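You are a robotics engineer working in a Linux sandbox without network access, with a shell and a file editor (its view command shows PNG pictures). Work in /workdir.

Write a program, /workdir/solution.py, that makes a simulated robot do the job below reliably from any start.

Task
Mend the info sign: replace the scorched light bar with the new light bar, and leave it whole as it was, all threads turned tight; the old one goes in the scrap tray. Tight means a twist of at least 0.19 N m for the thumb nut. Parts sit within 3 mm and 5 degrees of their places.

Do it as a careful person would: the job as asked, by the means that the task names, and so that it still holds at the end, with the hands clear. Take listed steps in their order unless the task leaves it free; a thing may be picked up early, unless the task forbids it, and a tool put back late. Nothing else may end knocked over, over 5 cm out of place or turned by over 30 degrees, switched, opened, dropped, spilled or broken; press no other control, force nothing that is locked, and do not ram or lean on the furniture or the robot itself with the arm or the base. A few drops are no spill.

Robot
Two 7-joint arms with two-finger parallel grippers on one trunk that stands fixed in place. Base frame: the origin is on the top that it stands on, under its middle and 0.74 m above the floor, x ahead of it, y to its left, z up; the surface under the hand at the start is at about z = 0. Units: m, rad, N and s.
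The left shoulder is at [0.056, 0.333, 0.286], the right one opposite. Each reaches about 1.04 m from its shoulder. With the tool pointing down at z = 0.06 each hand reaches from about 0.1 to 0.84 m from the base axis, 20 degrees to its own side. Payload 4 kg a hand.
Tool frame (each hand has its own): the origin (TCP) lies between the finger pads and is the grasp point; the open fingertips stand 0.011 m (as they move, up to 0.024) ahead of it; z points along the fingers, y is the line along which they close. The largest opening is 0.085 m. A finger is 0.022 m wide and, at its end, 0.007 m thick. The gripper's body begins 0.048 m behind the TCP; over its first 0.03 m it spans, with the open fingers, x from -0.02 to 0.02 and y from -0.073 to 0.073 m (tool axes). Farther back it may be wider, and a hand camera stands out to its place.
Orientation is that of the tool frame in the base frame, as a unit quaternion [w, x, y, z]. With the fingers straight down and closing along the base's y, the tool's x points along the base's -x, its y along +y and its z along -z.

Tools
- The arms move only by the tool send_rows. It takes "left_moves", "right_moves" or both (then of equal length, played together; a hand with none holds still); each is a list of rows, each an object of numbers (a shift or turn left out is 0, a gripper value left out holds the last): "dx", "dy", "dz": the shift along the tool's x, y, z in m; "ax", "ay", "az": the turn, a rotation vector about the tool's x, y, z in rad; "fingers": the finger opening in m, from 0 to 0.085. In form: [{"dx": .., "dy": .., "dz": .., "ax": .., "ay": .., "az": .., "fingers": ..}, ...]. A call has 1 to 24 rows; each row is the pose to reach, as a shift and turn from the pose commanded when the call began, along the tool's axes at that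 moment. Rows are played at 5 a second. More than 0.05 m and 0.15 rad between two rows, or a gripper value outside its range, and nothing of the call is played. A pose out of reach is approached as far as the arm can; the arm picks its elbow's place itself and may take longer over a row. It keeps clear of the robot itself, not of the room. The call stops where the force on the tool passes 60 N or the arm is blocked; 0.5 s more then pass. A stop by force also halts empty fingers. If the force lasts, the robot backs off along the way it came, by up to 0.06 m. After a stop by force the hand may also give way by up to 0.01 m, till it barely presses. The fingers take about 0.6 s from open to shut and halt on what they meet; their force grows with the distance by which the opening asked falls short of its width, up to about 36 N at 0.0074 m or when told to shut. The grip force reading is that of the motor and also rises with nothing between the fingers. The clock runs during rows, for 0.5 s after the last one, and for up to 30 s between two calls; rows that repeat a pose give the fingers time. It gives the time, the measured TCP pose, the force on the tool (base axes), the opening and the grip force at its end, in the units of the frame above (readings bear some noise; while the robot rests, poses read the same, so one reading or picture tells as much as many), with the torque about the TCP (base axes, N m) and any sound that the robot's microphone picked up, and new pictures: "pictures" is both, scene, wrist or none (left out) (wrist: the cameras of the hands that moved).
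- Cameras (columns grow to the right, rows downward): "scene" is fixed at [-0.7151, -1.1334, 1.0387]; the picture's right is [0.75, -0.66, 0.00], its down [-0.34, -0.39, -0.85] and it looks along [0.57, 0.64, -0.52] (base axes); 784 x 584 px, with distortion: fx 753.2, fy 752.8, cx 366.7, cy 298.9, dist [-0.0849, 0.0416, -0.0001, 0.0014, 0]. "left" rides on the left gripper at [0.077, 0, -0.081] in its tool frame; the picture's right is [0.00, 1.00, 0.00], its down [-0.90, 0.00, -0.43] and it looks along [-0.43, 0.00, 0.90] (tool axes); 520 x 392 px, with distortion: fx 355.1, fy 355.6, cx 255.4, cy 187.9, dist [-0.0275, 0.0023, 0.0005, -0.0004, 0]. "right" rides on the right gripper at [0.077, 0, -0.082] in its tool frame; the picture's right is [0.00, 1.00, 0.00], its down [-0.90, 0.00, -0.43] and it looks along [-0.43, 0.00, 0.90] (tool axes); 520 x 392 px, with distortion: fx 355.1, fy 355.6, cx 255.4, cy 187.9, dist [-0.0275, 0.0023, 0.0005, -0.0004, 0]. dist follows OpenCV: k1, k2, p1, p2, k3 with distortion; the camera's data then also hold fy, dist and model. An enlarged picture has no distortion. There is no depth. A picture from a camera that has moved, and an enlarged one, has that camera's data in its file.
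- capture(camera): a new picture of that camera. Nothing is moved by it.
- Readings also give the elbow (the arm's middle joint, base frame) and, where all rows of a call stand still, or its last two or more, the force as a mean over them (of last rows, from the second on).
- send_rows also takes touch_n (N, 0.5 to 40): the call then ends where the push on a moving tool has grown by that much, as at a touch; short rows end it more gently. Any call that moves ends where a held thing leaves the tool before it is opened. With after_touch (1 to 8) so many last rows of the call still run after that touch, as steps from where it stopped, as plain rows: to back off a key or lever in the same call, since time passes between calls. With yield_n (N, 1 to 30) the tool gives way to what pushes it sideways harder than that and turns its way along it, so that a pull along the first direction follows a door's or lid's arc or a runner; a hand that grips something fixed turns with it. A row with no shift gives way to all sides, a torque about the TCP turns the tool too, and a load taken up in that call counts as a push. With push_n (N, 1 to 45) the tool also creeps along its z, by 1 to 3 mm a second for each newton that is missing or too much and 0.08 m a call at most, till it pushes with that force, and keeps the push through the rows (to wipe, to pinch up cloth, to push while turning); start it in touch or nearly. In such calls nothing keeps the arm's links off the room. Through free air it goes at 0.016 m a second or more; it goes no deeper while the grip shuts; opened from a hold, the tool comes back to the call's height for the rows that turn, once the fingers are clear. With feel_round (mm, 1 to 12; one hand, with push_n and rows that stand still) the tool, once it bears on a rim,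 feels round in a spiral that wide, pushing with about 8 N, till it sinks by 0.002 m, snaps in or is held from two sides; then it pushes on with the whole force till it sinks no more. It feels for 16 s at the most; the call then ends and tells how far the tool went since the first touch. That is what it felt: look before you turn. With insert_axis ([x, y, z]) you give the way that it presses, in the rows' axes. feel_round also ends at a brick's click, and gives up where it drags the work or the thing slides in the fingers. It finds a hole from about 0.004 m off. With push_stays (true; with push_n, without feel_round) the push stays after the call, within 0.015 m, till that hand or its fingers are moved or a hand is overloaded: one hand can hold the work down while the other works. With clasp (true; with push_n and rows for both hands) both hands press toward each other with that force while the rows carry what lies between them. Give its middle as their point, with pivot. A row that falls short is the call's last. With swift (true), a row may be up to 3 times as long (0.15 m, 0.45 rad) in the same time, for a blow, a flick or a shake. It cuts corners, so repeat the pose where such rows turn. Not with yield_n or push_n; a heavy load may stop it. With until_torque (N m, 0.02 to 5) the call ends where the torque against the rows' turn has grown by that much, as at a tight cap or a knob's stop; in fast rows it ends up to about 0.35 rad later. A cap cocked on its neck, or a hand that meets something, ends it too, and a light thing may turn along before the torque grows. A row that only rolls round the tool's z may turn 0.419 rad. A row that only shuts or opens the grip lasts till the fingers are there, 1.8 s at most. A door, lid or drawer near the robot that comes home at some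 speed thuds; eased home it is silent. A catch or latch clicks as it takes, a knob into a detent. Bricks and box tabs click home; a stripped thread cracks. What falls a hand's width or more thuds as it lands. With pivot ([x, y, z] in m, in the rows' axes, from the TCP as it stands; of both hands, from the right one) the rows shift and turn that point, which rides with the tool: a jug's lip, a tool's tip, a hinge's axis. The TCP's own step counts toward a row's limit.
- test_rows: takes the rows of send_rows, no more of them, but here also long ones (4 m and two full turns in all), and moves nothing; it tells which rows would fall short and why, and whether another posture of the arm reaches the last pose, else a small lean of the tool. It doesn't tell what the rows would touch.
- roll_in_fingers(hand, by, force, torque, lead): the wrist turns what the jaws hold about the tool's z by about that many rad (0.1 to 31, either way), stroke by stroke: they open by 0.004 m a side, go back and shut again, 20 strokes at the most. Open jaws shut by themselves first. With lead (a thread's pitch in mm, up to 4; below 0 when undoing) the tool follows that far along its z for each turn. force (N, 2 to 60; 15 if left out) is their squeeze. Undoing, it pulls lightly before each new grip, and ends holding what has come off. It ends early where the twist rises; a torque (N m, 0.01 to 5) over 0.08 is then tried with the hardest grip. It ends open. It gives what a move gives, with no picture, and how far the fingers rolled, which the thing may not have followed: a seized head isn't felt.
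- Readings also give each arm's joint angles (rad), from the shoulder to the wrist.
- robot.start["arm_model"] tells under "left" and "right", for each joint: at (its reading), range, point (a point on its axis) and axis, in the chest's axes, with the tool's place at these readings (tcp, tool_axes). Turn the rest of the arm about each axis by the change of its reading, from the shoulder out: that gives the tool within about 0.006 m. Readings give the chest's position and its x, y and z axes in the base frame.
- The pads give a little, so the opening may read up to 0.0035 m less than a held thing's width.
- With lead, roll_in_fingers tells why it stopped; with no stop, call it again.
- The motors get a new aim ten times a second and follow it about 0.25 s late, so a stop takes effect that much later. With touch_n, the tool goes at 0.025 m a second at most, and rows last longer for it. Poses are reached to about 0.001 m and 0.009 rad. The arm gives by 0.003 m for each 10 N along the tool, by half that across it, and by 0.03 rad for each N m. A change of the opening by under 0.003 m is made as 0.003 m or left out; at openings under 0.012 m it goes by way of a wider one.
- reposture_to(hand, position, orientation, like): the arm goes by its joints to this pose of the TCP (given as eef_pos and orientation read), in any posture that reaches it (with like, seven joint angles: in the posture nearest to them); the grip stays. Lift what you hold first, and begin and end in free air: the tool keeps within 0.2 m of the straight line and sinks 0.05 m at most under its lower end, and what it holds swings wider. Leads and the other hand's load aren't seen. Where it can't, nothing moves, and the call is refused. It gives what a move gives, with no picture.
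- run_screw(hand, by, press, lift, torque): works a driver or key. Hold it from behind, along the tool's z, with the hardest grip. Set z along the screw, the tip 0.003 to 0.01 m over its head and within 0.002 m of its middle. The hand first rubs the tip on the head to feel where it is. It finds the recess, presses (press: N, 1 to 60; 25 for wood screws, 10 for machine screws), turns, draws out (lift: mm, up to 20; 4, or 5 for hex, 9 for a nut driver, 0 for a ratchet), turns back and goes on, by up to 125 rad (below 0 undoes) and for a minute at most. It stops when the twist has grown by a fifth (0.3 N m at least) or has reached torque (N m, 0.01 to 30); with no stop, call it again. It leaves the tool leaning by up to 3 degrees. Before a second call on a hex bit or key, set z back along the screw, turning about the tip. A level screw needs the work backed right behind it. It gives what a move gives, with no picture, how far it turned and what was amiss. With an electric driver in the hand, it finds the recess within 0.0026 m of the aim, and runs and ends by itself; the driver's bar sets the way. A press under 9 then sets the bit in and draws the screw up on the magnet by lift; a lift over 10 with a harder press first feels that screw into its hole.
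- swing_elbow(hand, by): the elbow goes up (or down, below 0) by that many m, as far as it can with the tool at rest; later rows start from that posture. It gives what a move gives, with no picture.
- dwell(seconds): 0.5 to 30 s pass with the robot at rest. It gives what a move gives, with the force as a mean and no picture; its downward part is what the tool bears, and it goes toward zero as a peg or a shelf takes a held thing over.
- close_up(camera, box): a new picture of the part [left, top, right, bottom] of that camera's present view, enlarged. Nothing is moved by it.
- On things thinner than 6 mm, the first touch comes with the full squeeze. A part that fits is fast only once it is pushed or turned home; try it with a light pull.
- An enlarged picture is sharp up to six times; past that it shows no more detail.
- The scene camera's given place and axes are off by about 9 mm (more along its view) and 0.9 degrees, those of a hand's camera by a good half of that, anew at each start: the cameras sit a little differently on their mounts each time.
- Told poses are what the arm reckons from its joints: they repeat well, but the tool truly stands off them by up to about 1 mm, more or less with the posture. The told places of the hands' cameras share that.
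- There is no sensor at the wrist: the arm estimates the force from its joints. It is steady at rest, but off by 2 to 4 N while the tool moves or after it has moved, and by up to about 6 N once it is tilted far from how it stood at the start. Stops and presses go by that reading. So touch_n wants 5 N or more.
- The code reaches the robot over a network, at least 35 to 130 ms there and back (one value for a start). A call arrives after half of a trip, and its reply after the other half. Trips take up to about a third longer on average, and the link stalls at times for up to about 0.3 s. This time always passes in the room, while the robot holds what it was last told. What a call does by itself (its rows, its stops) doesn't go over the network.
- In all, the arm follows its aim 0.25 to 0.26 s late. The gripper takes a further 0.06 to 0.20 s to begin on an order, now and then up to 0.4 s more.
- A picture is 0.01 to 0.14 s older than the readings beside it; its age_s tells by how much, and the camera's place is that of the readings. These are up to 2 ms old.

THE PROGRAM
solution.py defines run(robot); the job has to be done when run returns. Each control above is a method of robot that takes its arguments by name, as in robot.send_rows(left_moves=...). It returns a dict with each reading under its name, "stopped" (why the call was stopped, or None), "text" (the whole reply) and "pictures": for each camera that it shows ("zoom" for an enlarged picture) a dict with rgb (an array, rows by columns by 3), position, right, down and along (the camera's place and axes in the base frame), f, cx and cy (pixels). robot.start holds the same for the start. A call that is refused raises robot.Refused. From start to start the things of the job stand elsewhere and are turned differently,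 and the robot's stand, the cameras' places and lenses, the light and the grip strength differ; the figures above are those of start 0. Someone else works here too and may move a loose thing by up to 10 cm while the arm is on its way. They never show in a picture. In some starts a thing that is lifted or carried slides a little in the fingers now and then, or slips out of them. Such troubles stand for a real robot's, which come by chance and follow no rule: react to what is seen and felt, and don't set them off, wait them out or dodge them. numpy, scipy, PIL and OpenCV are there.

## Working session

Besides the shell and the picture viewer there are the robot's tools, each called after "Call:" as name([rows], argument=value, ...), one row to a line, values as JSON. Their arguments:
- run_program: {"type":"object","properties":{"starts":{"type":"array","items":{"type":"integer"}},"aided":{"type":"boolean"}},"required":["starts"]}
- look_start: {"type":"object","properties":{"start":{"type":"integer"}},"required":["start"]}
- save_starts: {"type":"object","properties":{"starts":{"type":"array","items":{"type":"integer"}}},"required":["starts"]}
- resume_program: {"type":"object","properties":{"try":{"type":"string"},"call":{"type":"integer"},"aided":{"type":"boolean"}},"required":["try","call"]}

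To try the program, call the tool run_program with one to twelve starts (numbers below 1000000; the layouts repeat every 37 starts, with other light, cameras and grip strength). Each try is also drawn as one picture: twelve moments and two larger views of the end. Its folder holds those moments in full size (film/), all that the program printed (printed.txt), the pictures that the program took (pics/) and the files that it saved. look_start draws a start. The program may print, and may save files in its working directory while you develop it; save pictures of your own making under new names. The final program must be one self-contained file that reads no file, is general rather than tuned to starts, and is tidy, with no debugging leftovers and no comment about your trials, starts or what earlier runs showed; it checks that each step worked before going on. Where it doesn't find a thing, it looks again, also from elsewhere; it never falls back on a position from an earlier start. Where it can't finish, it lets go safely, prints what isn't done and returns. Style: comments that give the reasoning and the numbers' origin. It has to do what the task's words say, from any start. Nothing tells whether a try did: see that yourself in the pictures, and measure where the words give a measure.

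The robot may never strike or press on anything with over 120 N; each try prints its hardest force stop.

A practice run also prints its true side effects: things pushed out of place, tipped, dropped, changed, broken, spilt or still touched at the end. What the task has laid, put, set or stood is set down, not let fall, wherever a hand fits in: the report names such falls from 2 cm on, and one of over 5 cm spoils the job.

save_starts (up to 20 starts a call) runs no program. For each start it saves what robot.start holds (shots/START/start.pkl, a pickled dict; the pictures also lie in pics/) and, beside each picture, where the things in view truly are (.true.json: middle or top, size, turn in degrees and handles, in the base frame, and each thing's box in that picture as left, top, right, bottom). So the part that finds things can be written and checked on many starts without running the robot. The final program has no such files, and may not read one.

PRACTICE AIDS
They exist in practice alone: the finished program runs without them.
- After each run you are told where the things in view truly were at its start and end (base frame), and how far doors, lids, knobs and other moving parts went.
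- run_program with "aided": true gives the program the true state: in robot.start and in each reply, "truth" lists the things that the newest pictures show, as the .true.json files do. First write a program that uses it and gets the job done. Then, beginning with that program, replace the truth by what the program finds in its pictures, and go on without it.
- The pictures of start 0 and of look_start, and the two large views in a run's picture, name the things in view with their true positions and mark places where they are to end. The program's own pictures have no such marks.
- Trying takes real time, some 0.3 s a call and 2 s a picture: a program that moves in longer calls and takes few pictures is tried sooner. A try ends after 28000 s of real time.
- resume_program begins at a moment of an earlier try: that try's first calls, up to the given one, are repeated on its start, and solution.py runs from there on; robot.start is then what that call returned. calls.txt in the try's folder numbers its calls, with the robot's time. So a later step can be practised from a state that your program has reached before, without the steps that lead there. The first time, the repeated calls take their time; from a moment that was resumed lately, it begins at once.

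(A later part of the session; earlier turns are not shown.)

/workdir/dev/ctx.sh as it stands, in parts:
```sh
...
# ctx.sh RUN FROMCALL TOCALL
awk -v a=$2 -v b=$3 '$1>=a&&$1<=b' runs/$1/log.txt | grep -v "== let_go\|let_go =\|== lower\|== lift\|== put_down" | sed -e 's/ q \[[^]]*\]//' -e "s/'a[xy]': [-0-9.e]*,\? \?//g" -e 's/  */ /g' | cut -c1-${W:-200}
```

View /workdir/dev/m.jpg

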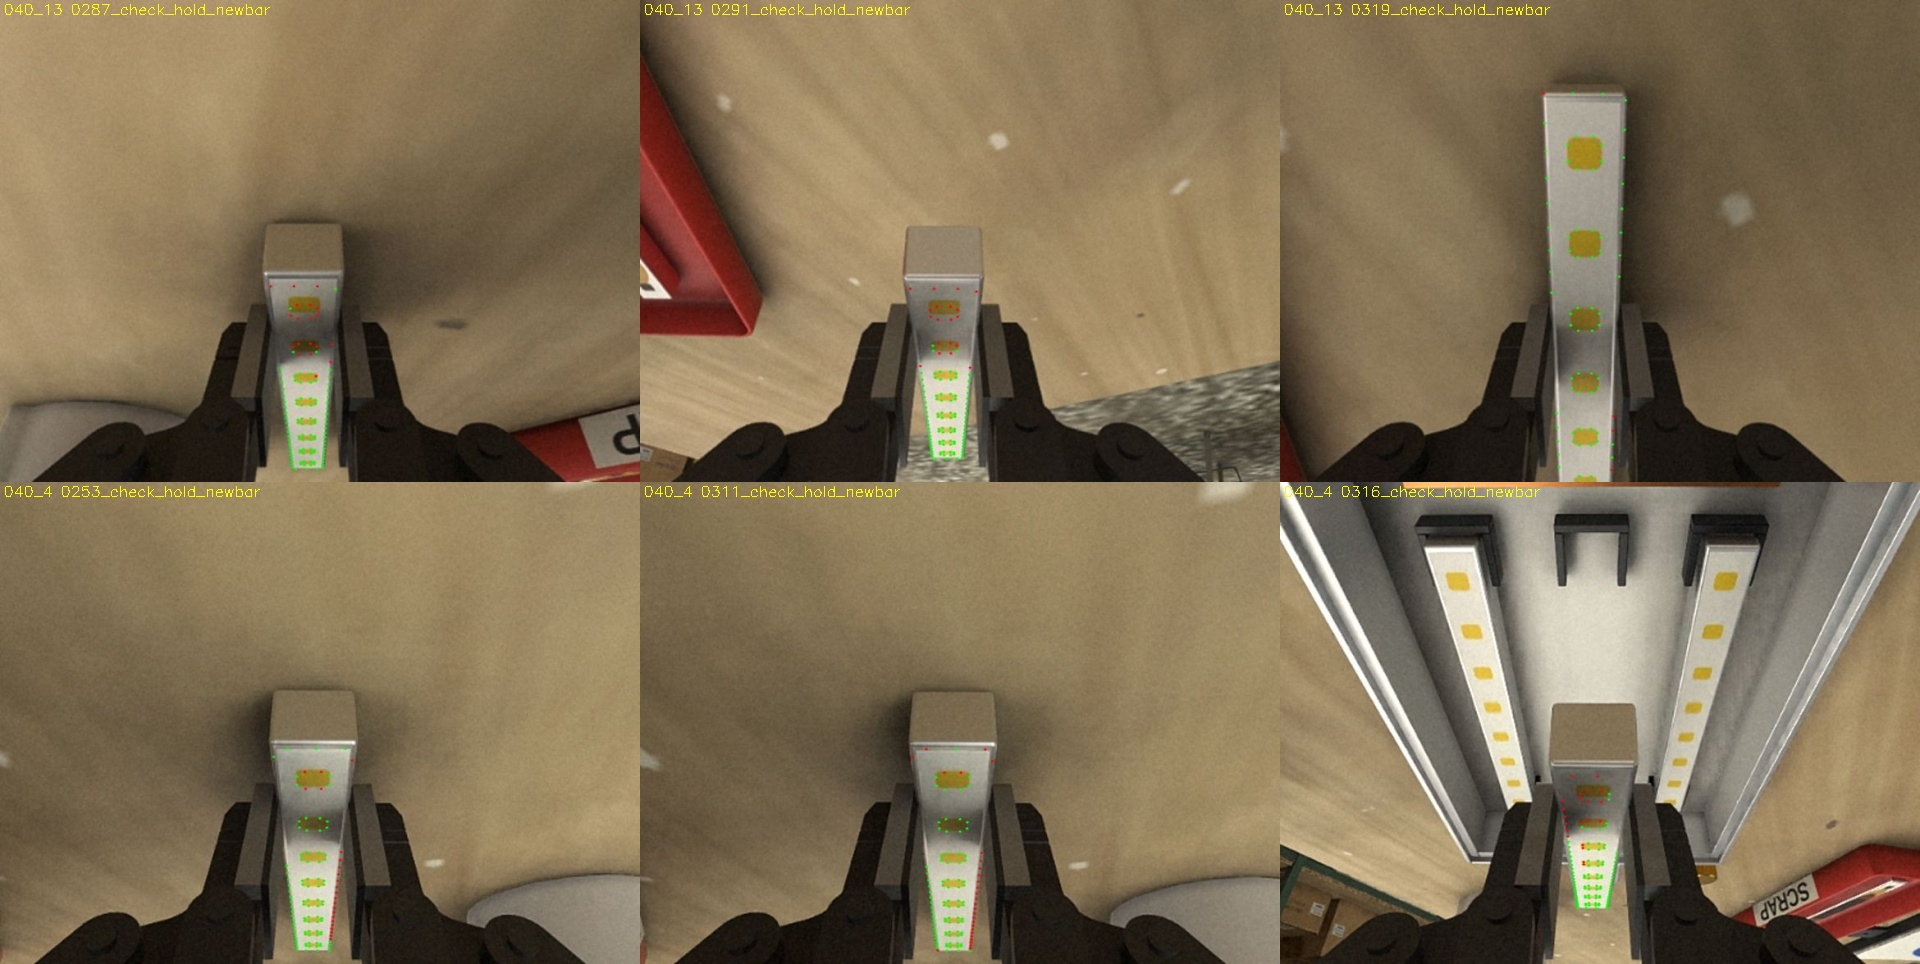

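```bash
cd /workdir; grep -H "TROUBLE" runs/040_*/log.txt | cut -c6-130; echo; for r in runs/040_*; do grep -n "feel_round" $r/log.txt | cut -d: -f1 | while read n; do echo "-- $r"; sed -n "$((n-2)),$((n+6))p" $r/log.txt | grep -E '     [LR] ' | sed -e 's/ q \[[^]]*\]//' -e "s/'a[xy]': [-0-9.e]*,\? \?//g" -e 's/  */ /g' | cut -c1-250; done; done | head -150
```

```text
040_start1/log.txt: 171  477.1 TROUBLE the frame slipped out of the fingers
040_start1/log.txt: 352  794.5 TROUBLE the right arm fell short of its aim
040_start1/log.txt: 396  845.3 TROUBLE the thumb nut slipped out of the fingers
040_start11/log.txt: 259  586.5 TROUBLE the new bar doesn't sit in its seat
040_start11/log.txt: 368  750.1 TROUBLE the right arm fell short of its aim
040_start11/log.txt: 426  832.1 TROUBLE the left arm fell short of its aim
040_start11/log.txt: 509 1016.9 TROUBLE the right arm fell short of its aim
040_start13/log.txt: 176  462.0 TROUBLE the frame slipped out of the fingers
040_start13/log.txt: 253  593.0 TROUBLE the new bar isn't where it was
040_start13/log.txt: 275  648.1 TROUBLE the left arm couldn't go its way
040_start13/log.txt: 294  684.9 TROUBLE the new bar found nothing to stand on
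040_start13/log.txt: 485 1017.2 TROUBLE the thumb nut slipped out of the fingers
040_start13/log.txt: 555 1152.9 TROUBLE the thumb nut slipped out of the fingers
040_start17/log.txt: 341  744.6 TROUBLE the frame doesn't sit in its seat
040_start25/log.txt: 227  496.9 TROUBLE the left arm couldn't go its way
040_start25/log.txt: 228  496.9 TROUBLE the left arm couldn't go its way
040_start25/log.txt: 229  496.9 TROUBLE the left arm couldn't go its way
040_start25/log.txt: 230  496.9 TROUBLE the left arm couldn't go its way
040_start4/log.txt: 236  532.7 TROUBLE the left arm couldn't go its way
040_start4/log.txt: 255  565.9 TROUBLE the new bar slipped out of the fingers
040_start4/log.txt: 283  620.6 TROUBLE the new bar slipped out of the fingers
040_start4/log.txt: 330  711.2 TROUBLE the new bar doesn't sit in its seat
040_start5/log.txt: 264  583.1 TROUBLE the sign isn't where it was
040_start8/log.txt: 447  981.6 TROUBLE the nut doesn't bear on the frame
040_start8/log.txt: 579 1307.4 TROUBLE the nut doesn't bear on the frame
040_start8/log.txt: 713 1638.5 TROUBLE the nut doesn't bear on the frame
040_start8/log.txt: 861 2015.2 TROUBLE the nut doesn't bear on the frame
040_start9/log.txt:  23   53.7 TROUBLE the leaflet wasn't found
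040_start9/log.txt:  44  106.5 TROUBLE the leaflet wasn't found
040_start9/log.txt:  63  158.8 TROUBLE the leaflet wasn't found
040_start9/log.txt:  83  212.3 TROUBLE the leaflet wasn't found

-- runs/040_start1
 262 620.4 L send 10x{'dz': 0.0181} {'touch_n': 6} -> (366.8 145.7 33.9 | 0.15 -0.17 -84.49) F [-1.6 -1.2 -0.7] Tz 0.06 w 0.018 STOP stopped in row 7 (left hand): the force on the tool changed by as much as was asked; the commanded pose now li 
 263 637.6 L send 3x{} {'push_n': 8, 'feel_round': 2} -> (366.9 146.4 32.5 | 0.24 -0.09 -84.25) F [-2.9 -9.3 6.1] Tz -0.18 w 0.018 TEXT ['the left tool went since the first touch: [-0.0001, 0.0004, -0.0006]']
 264 639.5 L send 1x{'fingers': 0.03} -> (366.8 146.5 32.4 | 0.24 -0.09 -84.25) F [-1.2 -1.9 -0.5] Tz 0.02 w 0.03 
 265 640.2 L send 1x{'dx': -0.0001, 'dy': 0.0001, 'dz': -0.035} -> (366.5 150.7 63.8 | 0.01 0.16 -84.25) F [-1.1 -0.5 0.4] Tz -0.09 w 0.03 
 266 641.4 L send 1x{'fingers': 0.085} -> (366.7 150.5 63.6 | -0.08 0.08 -84.25) F [-0.7 -0.9 -0.2] Tz -0.06 w 0.0853 
 268 642.5 L send 2x{'dx': 0.0001, 'dy': -0.0001, 'dz': -0.065} -> (366.4 150.7 129.9 | 0.01 0.16 -84.32) F [-2. -0.1 1. ] Tz -0.08 w 0.0853 
-- runs/040_start1
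 349 774.7 R send 12x{'dx': -0.0004, 'dy': 0.0001, 'dz': 0.0231} {'touch_n': 6} -> (287.2 162.6 71.8 | -0.23 0.26 -84.16) F [0.1 0.7 0.6] Tz 0.0 w 0.0132 STOP stopped in row 8 (right hand): the force on the tool changed by as much as was asked; the c
 350 791.9 R send 3x{} {'push_n': 8, 'feel_round': 2} -> (286.3 161.2 66.0 | 0.36 3.71 -83.91) F [4.6 2.4 6.9] Tz -0.31 w 0.0132 TEXT ['the right tool went since the first touch: [-0.0004, -0.0018, -0.0041]']
 351 793.7 R send 1x{'fingers': 0.025} -> (286.3 161.2 66.0 | 0.28 3.80 -84.00) F [-0.8 -0.2 0.5] Tz -0.01 w 0.0252 
 352 794.5 R send 1x{'dx': 0.0023, 'dy': 0.0002, 'dz': -0.0349} -> (282.1 158.2 95.4 | -0.32 3.26 -84.08) F [-1.1 0.7 -0.3] Tz -0.03 w 0.0252 
 353 795.5 R send 1x{'fingers': 0.0332} -> (282.1 158.8 96.0 | -0.32 3.26 -84.08) F [0.8 0.6 1.8] Tz 0.04 w 0.0332 
 354 796.2 R send 1x{'dx': 0.0007, 'dy': -0.0001, 'dz': -0.0125} -> (282.1 158.4 108.4 | -0.15 3.42 -84.08) F [-0.9 -0.3 -0.2] Tz -0.07 w 0.0332 
-- runs/040_start1
 439 927.4 L send 10x{'dz': 0.0188} {'touch_n': 6} -> (380.7 -19.8 89.5 | -0.19 0.12 -114.59) F [-1.4 -2.1 2.4] Tz 0.09 w 0.024 STOP stopped in row 3 (left hand): the force on the tool changed by as much as was asked; the commanded pose now li 
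 440 934.2 L send 3x{} {'push_n': 5, 'feel_round': 3} -> (383.0 -18.8 86.5 | -0.51 0.05 -114.75) F [-0.9 0.3 0.8] Tz 0.18 w 0.024 STOP stopped in row 3 (left hand): it sank and bears again, or is held from two sides; the commanded pose is now th TEXT
 441 940.8 L send 10x{'az': 4.0} {'push_n': 6} -> (381.9 -19.6 86.1 | 0.14 0.21 15.74) F [-1.2 -1.9 2.7] Tz 0.11 w 0.024 
 442 942.2 L send 1x{'fingers': 0.037} -> (381.9 -19.5 86.1 | 0.03 0.23 15.74) F [ 1. -2. -1.] Tz 0.09 w 0.0372 
 443 943.0 L send 1x{'dx': -0.0003, 'dy': 0.0001, 'dz': 0.0024, 'az': 0.0006} -> (383.0 -18.6 81.0 | 0.14 0.21 15.74) F [-1.6 0.2 0. ] Tz 0.17 w 0.0372 
 444 947.9 L send 13x{'az': -3.9994, 'fingers': 0.0} -> (382.8 -18.8 80.8 | -0.16 -0.03 -114.65) F [-3.6 0.1 -0.1] Tz 0.15 w 0.0248 
 445 951.4 L send 10x{'az': 4.0, 'dz': 0.0006} {'until_torque': 0.4} -> (382.6 -19.5 80.5 | -0.11 0.02 15.63) F [-4.8 -2.8 -1.1] Tz 0.03 w 0.0248 
 446 956.3 L send 13x{'az': -4.0013, 'fingers': 0.0} -> (383.6 -18.5 80.7 | -0.25 0.03 -114.65) F [ 0.2 -1.2 0.1] Tz 0.11 w 0.0248 
-- runs/040_start11
 365 730.7 R send 12x{'dx': 0.0002, 'dy': 0.0002, 'dz': 0.023} {'touch_n': 6} -> (414.3 -53.7 67.7 | -0.29 -1.20 -109.28) F [-1. 0.3 1.7] Tz -0.04 w 0.0127 STOP stopped in row 10 (right hand): the force on the tool changed by as much as was asked; th
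 366 747.9 R send 3x{} {'push_n': 8, 'feel_round': 2} -> (414.3 -53.4 67.3 | -0.01 -0.41 -108.80) F [ 5.4 -3.1 7.3] Tz -0.53 w 0.0132 TEXT ['the right tool went since the first touch: [-0.0001, 0.0003, -0.0004]']
 367 749.2 R send 1x{'fingers': 0.025} -> (414.3 -53.4 67.3 | -0.01 -0.41 -108.96) F [-0.6 -0.2 0.9] Tz -0.1 w 0.0252 
 368 750.1 R send 1x{'dx': -0.0003, 'dz': -0.035} -> (409.5 -51.4 98.0 | -0.42 -0.40 -109.38) F [-1.1 0.2 -0.4] Tz -0.2 w 0.0252 
 369 751.1 R send 1x{'fingers': 0.0332} -> (409.6 -51.4 97.9 | -0.42 -0.40 -109.38) F [-1. 0.3 -0.4] Tz -0.21 w 0.0331 
 370 751.9 R send 1x{'dx': -0.0001, 'dy': -0.0001, 'dz': -0.0103} -> (408.8 -52.0 108.1 | -0.42 -0.40 -109.38) F [-0.3 0. -0.4] Tz -0.21 w 0.0331 
-- runs/040_start11
 422 805.8 L send 10x{'dx': -0.0001, 'dz': 0.0195} {'touch_n': 6} -> (521.5 12.7 86.6 | 0.14 0.18 -102.34) F [-1.5 0.4 -1.5] Tz 0.14 w 0.0244 STOP stopped in row 4 (left hand): the force on the tool changed by as much as was asked; the commanded pose
 423 823.2 L send 3x{} {'push_n': 5, 'feel_round': 3} -> (519.3 15.2 84.7 | 0.45 -0.36 -102.98) F [-1.8 -7.4 4.4] Tz -0.02 w 0.0244 TEXT ['the left tool went since the first touch: [-0.002, 0.0021, 0.0]']
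 424 829.7 L send 10x{'az': 4.0} {'push_n': 6} -> (519.0 14.4 84.3 | -0.75 0.30 27.66) F [-3.4 -9.2 3. ] Tz 0.04 w 0.024 
 425 831.3 L send 1x{'fingers': 0.037} -> (518.9 14.4 84.2 | -0.64 0.28 27.66) F [-0.2 -1.7 -2.8] Tz 0.07 w 0.0372 
 426 832.1 L send 1x{'dx': -0.0015, 'dy': -0.0014, 'dz': 0.0003, 'az': -0.0171} -> (524.1 20.4 79.7 | 0.11 -0.50 28.71) F [-0.9 -0.7 0.8] Tz 0.13 w 0.0372 
 427 833.0 L send 1x{'fingers': 0.0452} -> (524.3 20.6 79.6 | 0.11 -0.50 28.71) F [-0.5 -0.9 1. ] Tz 0.15 w 0.0451 
 428 833.8 L send 1x{'dx': -0.0002, 'dy': 0.0001, 'dz': -0.0271} -> (524.2 20.8 107.3 | -0.00 -0.47 28.71) F [-1.1 -2.1 -0.3] Tz -0.01 w 0.0451 
-- runs/040_start11
 505 990.8 R send 10x{'dy': 0.0001, 'dz': 0.019} {'touch_n': 6} -> (519.4 16.0 86.3 | -0.34 -0.08 -25.77) F [-0.9 -0.6 -0.2] Tz -0.03 w 0.0244 STOP stopped in row 4 (right hand): the force on the tool changed by as much as was asked; the commanded po
 506 1008.1 R send 3x{} {'push_n': 5, 'feel_round': 3} -> (518.8 15.6 85.0 | 0.16 -1.14 -27.18) F [ 5.3 -7.8 5.5] Tz 0.01 w 0.0244 TEXT ['the right tool went since the first touch: [-0.001, 0.0, 0.0002]']
 507 1014.7 R send 10x{'az': 4.0} {'push_n': 6} -> (517.1 16.2 84.5 | -0.51 1.20 103.81) F [ 3.5 -6.2 5.1] Tz 0.01 w 0.0244 
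 508 1016.1 R send 1x{'fingers': 0.037} -> (517.1 16.1 84.4 | -0.51 1.20 103.65) F [-2. 0.3 0. ] Tz 0.02 w 0.0372 
 509 1016.9 R send 1x{'dx': 0.0008, 'dy': -0.0029, 'dz': 0.0011, 'az': -0.0192} -> (514.6 22.2 79.4 | -0.04 -0.89 105.21) F [-0.7 -0.2 0. ] Tz 0.04 w 0.0372 
 510 1018.0 R send 1x{'fingers': 0.0452} -> (514.6 22.3 79.6 | -0.04 -0.89 105.21) F [-0.6 -0.2 0.1] Tz 0.05 w 0.0451 
 511 1018.8 R send 1x{'dx': -0.0004, 'dz': -0.0271} -> (515.1 22.5 107.4 | -0.04 -0.89 105.21) F [-0.3 0.3 -1. ] Tz -0.07 w 0.0451 
-- runs/040_start17
 304 679.7 L send 7x{'dy': -0.0001, 'dz': 0.0134} {'touch_n': 6} -> (270.6 -77.7 70.6 | 0.61 -0.05 -126.66) F [ 3.9 1.3 -2.1] Tz 0.1 w 0.022 STOP stopped in row 5 (left hand): the force on the tool changed by as much as was asked; the commanded pose 
 305 696.9 L send 3x{} {'push_n': 8, 'feel_round': 2} -> (271.7 -76.0 67.9 | 0.31 -0.41 -127.02) F [ 1.4 -1.2 4.6] Tz -0.2 w 0.022 TEXT ['the left tool went since the first touch: [0.0011, 0.0018, -0.0007]']
 306 698.2 L send 1x{'fingers': 0.034} -> (271.5 -75.9 68.0 | 0.26 -0.26 -127.02) F [ 3.6 -1.8 -1.7] Tz -0.29 w 0.0344 
 307 699.0 L send 1x{'dx': -0.0002, 'dy': 0.0002, 'dz': -0.035} -> (271.2 -74.3 98.9 | 0.41 -0.46 -125.90) F [ 2.3 0.2 -3. ] Tz -0.08 w 0.0344 
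 308 700.4 L send 1x{'fingers': 0.085} -> (271.3 -74.4 98.7 | 0.36 -0.31 -125.90) F [ 1.6 0.3 -2.7] Tz -0.13 w 0.0853 
 310 701.7 L send 2x{'dx': -0.0004, 'dy': 0.0004, 'dz': -0.065} -> (271.3 -75.0 163.7 | 0.51 -0.26 -125.90) F [ 2.8 -1.7 -1.5] Tz 0.04 w 0.0853 
-- runs/040_start17
 395 820.2 L send 10x{'dy': 0.0001, 'dz': 0.0187} {'touch_n': 6} -> (396.4 -151.3 87.9 | -0.20 0.11 -122.36) F [ 3.9 0.5 -0.2] Tz -0.08 w 0.0244 STOP stopped in row 4 (left hand): the force on the tool changed by as much as was asked; the commanded p
 396 825.7 L send 3x{} {'push_n': 5, 'feel_round': 3} -> (395.6 -151.8 84.9 | 0.10 -0.06 -122.26) F [2.1 0.2 0.9] Tz 0.08 w 0.0244 STOP stopped in row 3 (left hand): it sank and bears again, or is held from two sides; the commanded pose is now th TEX
 397 832.3 L send 10x{'az': 4.0} {'push_n': 6} -> (397.1 -151.7 84.6 | -0.02 -0.23 8.60) F [3.1 1.5 6.2] Tz -0.09 w 0.0239 
 398 833.7 L send 1x{'fingers': 0.037} -> (397.1 -151.7 84.5 | -0.01 -0.11 8.49) F [ 1.5 -0.5 -1.7] Tz -0.08 w 0.0372 
 399 834.5 L send 1x{'dx': 0.0012, 'dy': 0.0006, 'dz': 0.0007, 'az': 0.0084} -> (393.9 -151.6 79.6 | -0.33 0.25 8.02) F [ 2.3 -2.1 -1. ] Tz -0.04 w 0.0372 
 400 839.5 L send 13x{'az': -3.9997, 'fingers': 0.0} -> (395.0 -152.1 80.1 | 0.14 -0.47 -123.03) F [ 4.3 -3.1 -1.5] Tz -0.06 w 0.0248 
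 401 843.2 L send 10x{'az': 4.0, 'dz': 0.0006} {'until_torque': 0.4} -> (397.8 -151.3 80.1 | -0.24 -0.21 7.68) F [ 4.9 0.3 -0.9] Tz 0.05 w 0.0248 
 402 848.8 L send 13x{'az': -4.0057, 'fingers': 0.0} -> (394.8 -152.4 79.1 | 0.09 -0.31 -122.61) F [ 5.1 -2.5 0.4] Tz 0.15 w 0.0248 
-- runs/040_start21
 329 714.4 R send 13x{'dx': 0.0001, 'dz': 0.0243} {'touch_n': 6} -> (389.9 -136.9 79.4 | -0.25 -0.03 -65.35) F [ 0.5 -0.4 -1.5] Tz 0.16 w 0.0129 STOP stopped in row 5 (right hand): the force on the tool changed by as much as was asked; the commanded 
 330 718.6 R send 3x{} {'push_n': 8, 'feel_round': 2} -> (389.8 -136.9 66.3 | -0.99 -0.37 -66.17) F [ 0.9 -0.4 0.1] Tz 0.58 w 0.0129 STOP stopped in row 3 (right hand): it sank and bears again, or is held from two sides; the commanded pose is now t T
 331 719.6 R send 1x{'fingers': 0.025} -> (389.7 -136.8 66.3 | -0.99 -0.37 -66.17) F [ 0.1 -0.7 -0.4] Tz 0.21 w 0.0252 
 332 720.6 R send 1x{'dx': -0.0002, 'dy': -0.0006, 'dz': -0.035} -> (390.0 -136.6 101.4 | -0.99 -0.37 -66.17) F [ 0.2 -1.9 -0.7] Tz 0.01 w 0.0252 
 333 722.0 R send 1x{'fingers': 0.085} -> (389.9 -136.6 101.1 | -1.08 -0.43 -66.17) F [ 0.2 -1.9 -0.6] Tz 0.03 w 0.0852 
 335 723.3 R send 2x{'dx': -0.0005, 'dy': -0.0012, 'dz': -0.065} -> (390.2 -136.6 166.4 | -0.99 -0.37 -66.17) F [ 0.6 -0.9 0.1] Tz 0.18 w 0.0852 
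-- runs/040_start21
 537 1063.6 L send 10x{'dx': -0.0001, 'dy': -0.0001, 'dz': 0.0187} {'touch_n': 6} -> (278.2 -73.3 87.9 | 0.45 0.42 -129.18) F [ 0. -0.1 -0.3] Tz 0.0 w 0.0243 STOP stopped in row 4 (left hand): the force on the tool changed by as much as was asked; th
 538 1071.1 L send 3x{} {'push_n': 5, 'feel_round': 3} -> (277.6 -74.9 85.0 | 0.40 0.32 -129.33) F [ 1.3 -0.3 1.5] Tz 0.2 w 0.0243 STOP stopped in row 3 (left hand): it sank and bears again, or is held from two sides; the commanded pose is now th TEX
 539 1077.8 L send 10x{'az': 4.0} {'push_n': 6} -> (276.6 -75.5 84.5 | -0.46 -0.45 1.26) F [-1.1 -0.3 4.8] Tz 0.08 w 0.0243 
 540 1079.2 L send 1x{'fingers': 0.037} -> (276.5 -75.5 84.5 | -0.35 -0.45 1.26) F [ 0.6 -0.3 0.7] Tz 0.06 w 0.0372 
 541 1080.0 L send 1x{'dx': -0.0026, 'dy': -0.0001, 'dz': 0.0002, 'az': -0.0023} -> (279.8 -74.6 82.2 | 0.11 -0.12 1.38) F [ 0.7 -0.6 0.2] Tz 0.22 w 0.0372 
 542 1085.2 L send 13x{'az': -4.0003, 'fingers': 0.0} -> (278.4 -74.3 82.1 | -0.36 0.04 -129.33) F [-3.6 1.5 2. ] Tz 0.27 w 0.0249 
 543 1088.6 L send 10x{'az': 4.0, 'dz': 0.0006} {'until_torque': 0.4} -> (278.4 -74.5 81.6 | -0.11 0.35 1.38) F [-2.6 3. 0. ] Tz 0.36 w 0.0249 
 544 1094.4 L send 13x{'az': -4.0003, 'fingers': 0.0} -> (279.9 -74.3 81.2 | -0.26 -0.00 -128.92) F [-0.9 1.6 1. ] Tz 0.27 w 0.0249 
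-- runs/040_start4
 323 698.1 R send 10x{'dx': 0.0094, 'dy': 0.0001, 'dz': 0.0157} {'touch_n': 6} -> (301.5 22.8 43.1 | -0.22 -29.52 -111.40) F [-0.4 0.3 -0.8] Tz -0.04 w 0.0179 STOP stopped in row 7 (right hand): the force on the tool changed by as much as was asked; 
 324 707.3 R send 3x{} {'push_n': 8, 'feel_round': 2} -> (295.6 8.3 39.8 | -0.49 -28.55 -111.76) F [-2.1 3.1 3.1] Tz 0.0 w 0.0179 TEXT ['the right tool went since the first touch: [-0.0057, -0.0139, -0.0033]']
 325 708.2 R send 1x{'fingers': 0.03} -> (296.6 6.8 38.6 | -0.22 -28.21 -111.83) F [-1.1 -0.5 0.9] Tz -0.07 w 0.0299 
 326 709.0 R send 1x{'dx': -0.0172, 'dy': -0.0001, 'dz': -0.0305} -> (296.7 7.0 74.9 | -0.24 -28.06 -111.90) F [-0.9 -0.3 0.3] Tz -0.14 w 0.0299 
 327 710.2 R send 1x{'fingers': 0.085} -> (296.5 6.8 73.6 | -0.32 -28.16 -111.83) F [-0.4 2. 0.1] Tz -0.12 w 0.0851 
 329 711.2 R send 2x{'dx': -0.0319, 'dy': -0.0004, 'dz': -0.0566} -> (296.0 6.6 138.7 | -0.24 -28.06 -111.90) F [-0.5 0.9 1.4] Tz 0.1 w 0.0851 
-- runs/040_start5
 394 813.8 L send 13x{'dx': 0.0006, 'dy': -0.0001, 'dz': 0.0242} {'touch_n': 6} -> (297.8 130.1 68.1 | 0.28 -2.07 145.67) F [ 0.4 -0.1 1.3] Tz 0.11 w 0.0128 STOP stopped in row 10 (left hand): the force on the tool changed by as much as was asked; th
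 395 830.8 L send 3x{} {'push_n': 8, 'feel_round': 2} -> (298.3 130.1 67.4 | 0.86 -1.17 144.36) F [-0.6 1. 8.3] Tz 1.26 w 0.0137 TEXT ['the left tool went since the first touch: [0.0005, -0.0003, -0.0008]']
 396 831.7 L send 1x{'fingers': 0.025} -> (297.8 130.8 64.6 | 1.28 -1.26 142.30) F [0.3 0.2 1.4] Tz 0.11 w 0.0256 
 397 832.5 L send 1x{'dx': -0.0008, 'dy': 0.0008, 'dz': -0.035} -> (296.9 131.0 100.0 | 1.29 -1.25 141.21) F [0.5 0.3 0.4] Tz -0.09 w 0.0256 
 398 833.9 L send 1x{'fingers': 0.085} -> (297.0 130.9 99.7 | 1.29 -1.25 141.21) F [0.5 0.3 0.3] Tz -0.09 w 0.0851 
 400 834.9 L send 2x{'dx': -0.0014, 'dy': 0.0015, 'dz': -0.065} -> (297.0 130.8 165.3 | 1.14 -1.18 141.46) F [1.5 1.5 1.4] Tz -0.13 w 0.0851 
-- runs/040_start5
 423 865.0 R send 10x{'dy': -0.0001, 'dz': 0.019} {'touch_n': 6} -> (183.6 301.3 87.2 | 0.35 -0.10 -110.36) F [-1.8 -4.3 0.2] Tz -0.1 w 0.0239 STOP stopped in row 5 (right hand): the force on the tool changed by as much as was asked; the commanded po
 424 869.7 R send 3x{} {'push_n': 5, 'feel_round': 3} -> (183.9 300.5 85.1 | -0.03 0.16 -110.36) F [-1.1 -2.9 0.8] Tz -0.05 w 0.0239 STOP stopped in row 3 (right hand): it sank and bears again, or is held from two sides; the commanded pose is now t T
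 425 873.9 R send 6x{'az': 2.4} {'push_n': 6} -> (183.8 302.7 84.5 | -0.16 -0.38 112.17) F [-2.1 -0.5 7. ] Tz -0.04 w 0.0239 
 426 875.3 R send 1x{'fingers': 0.037} -> (183.9 302.6 84.3 | -0.16 -0.38 112.11) F [-1.7 -2.2 2.4] Tz -0.04 w 0.0367 
 427 876.0 R send 1x{'dx': 0.0006, 'dy': -0.0004, 'dz': 0.0002, 'az': -0.0011} -> (184.3 300.5 79.7 | 0.13 0.22 112.17) F [ 0. -2.8 1. ] Tz 0.03 w 0.0373 
 428 879.7 R send 9x{'az': -2.4, 'fingers': 0.0} -> (183.6 300.4 80.2 | 0.15 -0.38 -109.95) F [-4.3 -0.7 -0.2] Tz -0.11 w 0.0248 
 429 882.0 R send 6x{'az': 2.4, 'dz': 0.0004} {'until_torque': 0.4} -> (183.5 302.4 79.9 | 0.13 -0.19 112.33) F [-2.5 1.7 -0.1] Tz -0.1 w 0.0248 
 430 886.2 R send 9x{'az': -2.3972, 'fingers': 0.0} -> (183.6 300.9 79.6 | 0.12 -0.22 -110.52) F [-4.5 0.5 -0.6] Tz -0.17 w 0.0245 
-- runs/040_start6
 337 673.6 L send 13x{'dz': 0.0242} {'touch_n': 6} -> (168.3 -96.2 72.9 | 0.34 0.55 -26.24) F [-0.4 -0.9 1.3] Tz 0.13 w 0.0132 STOP stopped in row 9 (left hand): the force on the tool changed by as much as was asked; the commanded pose now li 
 338 678.2 L send 3x{} {'push_n': 8, 'feel_round': 2} -> (169.1 -94.1 65.9 | -0.94 -1.99 -26.60) F [-0.5 -2.2 1.1] Tz 0.22 w 0.0127 STOP stopped in row 3 (left hand): it sank and bears again, or is held from two sides; the commanded pose is now th TE
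 339 679.1 L send 1x{'fingers': 0.025} -> (169.2 -94.0 65.8 | -0.83 -1.96 -26.60) F [-0.1 -2.2 1.5] Tz 0.23 w 0.0253 
 340 679.9 L send 1x{'dx': -0.0012, 'dy': -0.0005, 'dz': -0.035} -> (169.2 -94.9 101.5 | -0.92 -2.10 -26.49) F [-1.3 -2. 1.9] Tz 0.02 w 0.0253 
 341 681.3 L send 1x{'fingers': 0.085} -> (168.7 -94.0 101.3 | -0.94 -1.99 -26.60) F [-2.4 -2. 0.7] Tz 0.07 w 0.0853 
 343 682.3 L send 2x{'dx': -0.0023, 'dy': -0.0011, 'dz': -0.065} -> (168.8 -94.2 165.7 | -0.92 -2.10 -26.60) F [-0.9 -2. -0.2] Tz 0.1 w 0.0848 
-- runs/040_start6
 364 714.1 L send 10x{'dy': 0.0001, 'dz': 0.0191} {'touch_n': 6} -> (373.5 -109.2 87.6 | -0.21 -0.15 -122.51) F [-0.7 1.3 2. ] Tz 0.21 w 0.024 STOP stopped in row 4 (left hand): the force on the tool changed by as much as was asked; the commanded pos
 365 719.4 L send 3x{} {'push_n': 5, 'feel_round': 3} -> (373.6 -111.0 84.6 | -0.28 -0.50 -122.61) F [-1.9 -0.8 1.4] Tz 0.2 w 0.024 STOP stopped in row 3 (left hand): it sank and bears again, or is held from two sides; the commanded pose is now th TE
 366 725.9 L send 10x{'az': 4.0} {'push_n': 6} -> (375.6 -109.9 84.4 | 0.13 0.22 8.38) F [0.6 3.8 5.7] Tz 0.13 w 0.024 
 367 727.3 L send 1x{'fingers': 0.037} -> (375.5 -109.8 84.2 | 0.13 0.22 8.26) F [-0.7 0.5 1.3] Tz 0.15 w 0.0372 
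 368 728.1 L send 1x{'dx': 0.001, 'dy': 0.0002, 'dz': 0.0001, 'az': -0.0055} -> (373.0 -111.2 81.4 | -0.54 0.50 8.38) F [-1.6 0. 0.5] Tz 0.15 w 0.0372 
 369 733.1 L send 13x{'az': -4.0035, 'fingers': 0.0} -> (373.3 -111.6 81.6 | -0.02 -0.51 -122.10) F [ 2.3 -2.4 -1.5] Tz 0.15 w 0.0248 
 370 736.7 L send 10x{'az': 4.0, 'dz': 0.0006} {'until_torque': 0.4} -> (375.8 -110.1 81.6 | 0.00 0.00 8.60) F [ 2.2 -0.1 -0.6] Tz 0.11 w 0.0248 
 371 742.2 L send 13x{'az': -3.9995, 'fingers': 0.0} -> (373.5 -111.5 81.1 | 0.08 -0.57 -121.85) F [ 0.4 -3.2 1.4] Tz 0.11 w 0.0248 
-- runs/040_start6
 424 861.7 R send 10x{'dy': 0.0002, 'dz': 0.0194} {'touch_n': 6} -> (114.7 21.8 88.2 | -0.47 -0.21 -102.34) F [ 0.3 -1.9 1.7] Tz 0.07 w 0.0245 STOP stopped in row 4 (right hand): the force on the tool changed by as much as was asked; the commanded po
 425 866.5 R send 3x{} {'push_n': 5, 'feel_round': 3} -> (115.2 21.0 85.3 | -0.34 -0.61 -102.18) F [ 0.8 -0.4 1.3] Tz 0.08 w 0.0245 STOP stopped in row 3 (right hand): it sank and bears again, or is held from two sides; the commanded pose is now t TE
 426 870.7 R send 6x{'az': 2.4} {'push_n': 6} -> (115.2 20.5 85.0 | 0.41 -0.03 120.10) F [-0.8 -1.9 4.7] Tz 0.12 w 0.0245 
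 427 872.1 R send 1x{'fingers': 0.037} -> (115.2 20.5 85.0 | 0.41 -0.03 120.10) F [-0.1 -0.1 -0.6] Tz 0.08 w 0.0372 
 428 872.9 R send 1x{'dy': 0.0002, 'dz': 0.0007, 'az': -0.0038} -> (115.1 20.6 81.5 | 0.45 0.13 120.67) F [-0.7 -0.4 0. ] Tz 0.06 w 0.0372 
 429 876.4 R send 9x{'az': -2.3939, 'fingers': 0.0} -> (115.0 20.9 81.7 | -0.14 -0.18 -102.50) F [ 0.7 -0.1 -1.1] Tz 0.11 w 0.0248 
 430 878.5 R send 6x{'az': 2.4, 'dz': 0.0004} {'until_torque': 0.4} -> (114.9 20.8 81.3 | 0.10 0.06 120.16) F [ 1.7 -2.2 0. ] Tz 0.11 w 0.0248 
 431 882.2 R send 9x{'az': -2.4028, 'fingers': 0.0} -> (115.0 21.1 81.2 | 0.11 -0.23 -102.09) F [ 0.2 -0.4 0.9] Tz 0.03 w 0.0245 
-- runs/040_start8
 352 718.1 L send 10x{'dz': 0.0186} {'touch_n': 6} -> (264.0 -278.0 87.4 | 0.15 0.07 -139.50) F [ 1.9 -0.4 0. ] Tz 0.17 w 0.024 STOP stopped in row 4 (left hand): the force on the tool changed by as much as was asked; the commanded pose now li 
 353 723.6 L send 3x{} {'push_n': 5, 'feel_round': 3} -> (265.3 -278.6 84.8 | -0.12 0.66 -139.50) F [ 1.8 -1.2 0.4] Tz 0.23 w 0.024 STOP stopped in row 3 (left hand): it sank and bears again, or is held from two sides; the commanded pose is now th TE
 354 730.2 L send 10x{'az': 4.0} {'push_n': 6} -> (267.6 -277.9 84.4 | 0.16 -0.56 -8.60) F [4.3 5.4 6.3] Tz -0.01 w 0.024 
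 355 731.6 L send 1x{'fingers': 0.037} -> (267.7 -277.8 84.3 | 0.16 -0.56 -8.60) F [ 3.4 0.1 -0.4] Tz 0.02 w 0.0372 
 356 732.3 L send 1x{'dx': 0.0033, 'dy': 0.0002, 'dz': 0.001, 'az': -0.0071} -> (262.2 -278.0 79.3 | -0.02 0.23 -8.14) F [ 3.5 0.5 -0.2] Tz 0.04 w 0.0372 
 357 737.6 L send 13x{'az': -3.999, 'fingers': 0.0} -> (263.3 -279.9 79.3 | 0.25 0.03 -139.29) F [ 4. -3.7 -1.8] Tz 0.02 w 0.0249 
 358 741.6 L send 10x{'az': 4.0, 'dz': 0.0006} {'until_torque': 0.4} -> (266.2 -278.6 79.0 | 0.24 -0.10 -8.26) F [ 6.2 3.6 -2.1] Tz -0.01 w 0.0249 
 359 747.0 L send 13x{'az': -4.0012, 'fingers': 0.0} -> (262.6 -277.5 78.6 | -0.24 0.34 -138.89) F [ 2.7 0.3 -1.1] Tz -0.02 w 0.0249 
-- runs/040_start8
 410 871.1 L send 10x{'dx': -0.0001, 'dz': 0.0189} {'touch_n': 6} -> (253.9 11.3 87.9 | 0.00 0.26 -126.61) F [ 2.6 1.6 -0.7] Tz 0.17 w 0.024 STOP stopped in row 4 (left hand): the force on the tool changed by as much as was asked; the commanded pose 
 411 879.8 L send 3x{} {'push_n': 5, 'feel_round': 3} -> (250.5 11.7 84.9 | 0.00 0.26 -126.41) F [ 3.2 0.4 -0.9] Tz 0.16 w 0.024 STOP stopped in row 3 (left hand): it sank and bears again, or is held from two sides; the commanded pose is now th TEXT 
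 412 886.5 L send 10x{'az': 4.0} {'push_n': 6} -> (251.9 12.5 84.5 | 0.10 -0.35 4.36) F [3.9 3.1 5.6] Tz 0.18 w 0.024 
 413 887.9 L send 1x{'fingers': 0.037} -> (251.9 12.5 84.5 | 0.10 -0.35 4.36) F [2.1 0. 0.3] Tz 0.16 w 0.0372 
 414 888.7 L send 1x{'dx': -0.0006, 'dy': 0.0004, 'dz': 0.0008, 'az': 0.003} -> (251.1 12.0 81.1 | 0.12 0.22 4.36) F [ 3.2 0.1 -0.3] Tz 0.21 w 0.0372 
 415 893.2 L send 13x{'az': -3.997, 'fingers': 0.0} -> (250.9 12.1 81.2 | 0.00 -0.00 -127.02) F [ 3.2 -0.4 -2.1] Tz 0.18 w 0.0249 
 416 896.5 L send 10x{'az': 4.0, 'dz': 0.0006} {'until_torque': 0.4} -> (251.4 12.4 80.7 | -0.11 0.12 4.01) F [ 0.7 1.6 -0.1] Tz 0.15 w 0.0249 
 417 901.4 L send 13x{'az': -4.003, 'fingers': 0.0} -> (251.2 12.8 80.0 | -0.26 0.00 -126.77) F [ 0.5 2.4 -2.6] Tz 0.14 w 0.0249 
-- runs/040_start8
 531 1179.4 L send 10x{'dx': 0.0002, 'dy': -0.0001, 'dz': 0.0193} {'touch_n': 6} -> (251.2 12.7 87.7 | 0.20 -0.36 -126.51) F [2.6 0.8 0.1] Tz 0.16 w 0.024 STOP stopped in row 4 (left hand): the force on the tool changed by as much as was asked; the c
 532 1185.8 L send 3x{} {'push_n': 5, 'feel_round': 3} -> (249.1 13.1 84.9 | 0.56 -0.41 -126.41) F [ 2.7 -0.5 -0.3] Tz 0.09 w 0.024 STOP stopped in row 3 (left hand): it sank and bears again, or is held from two sides; the commanded pose is now th TE
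 533 1192.4 L send 10x{'az': 4.0} {'push_n': 6} -> (250.4 13.4 84.6 | -0.35 -0.21 4.70) F [2.9 1.9 4.8] Tz 0.07 w 0.024 
 534 1194.0 L send 1x{'fingers': 0.037} -> (250.3 13.5 84.5 | -0.46 -0.10 4.59) F [ 1.5 -0.4 -0.5] Tz 0.07 w 0.0372 
 535 1194.8 L send 1x{'dx': -0.0001, 'dy': 0.0004, 'dz': 0.0011, 'az': 0.0049} -> (249.4 13.3 80.7 | -0.46 -0.10 4.13) F [1.7 0.2 0.3] Tz 0.15 w 0.0372 
```

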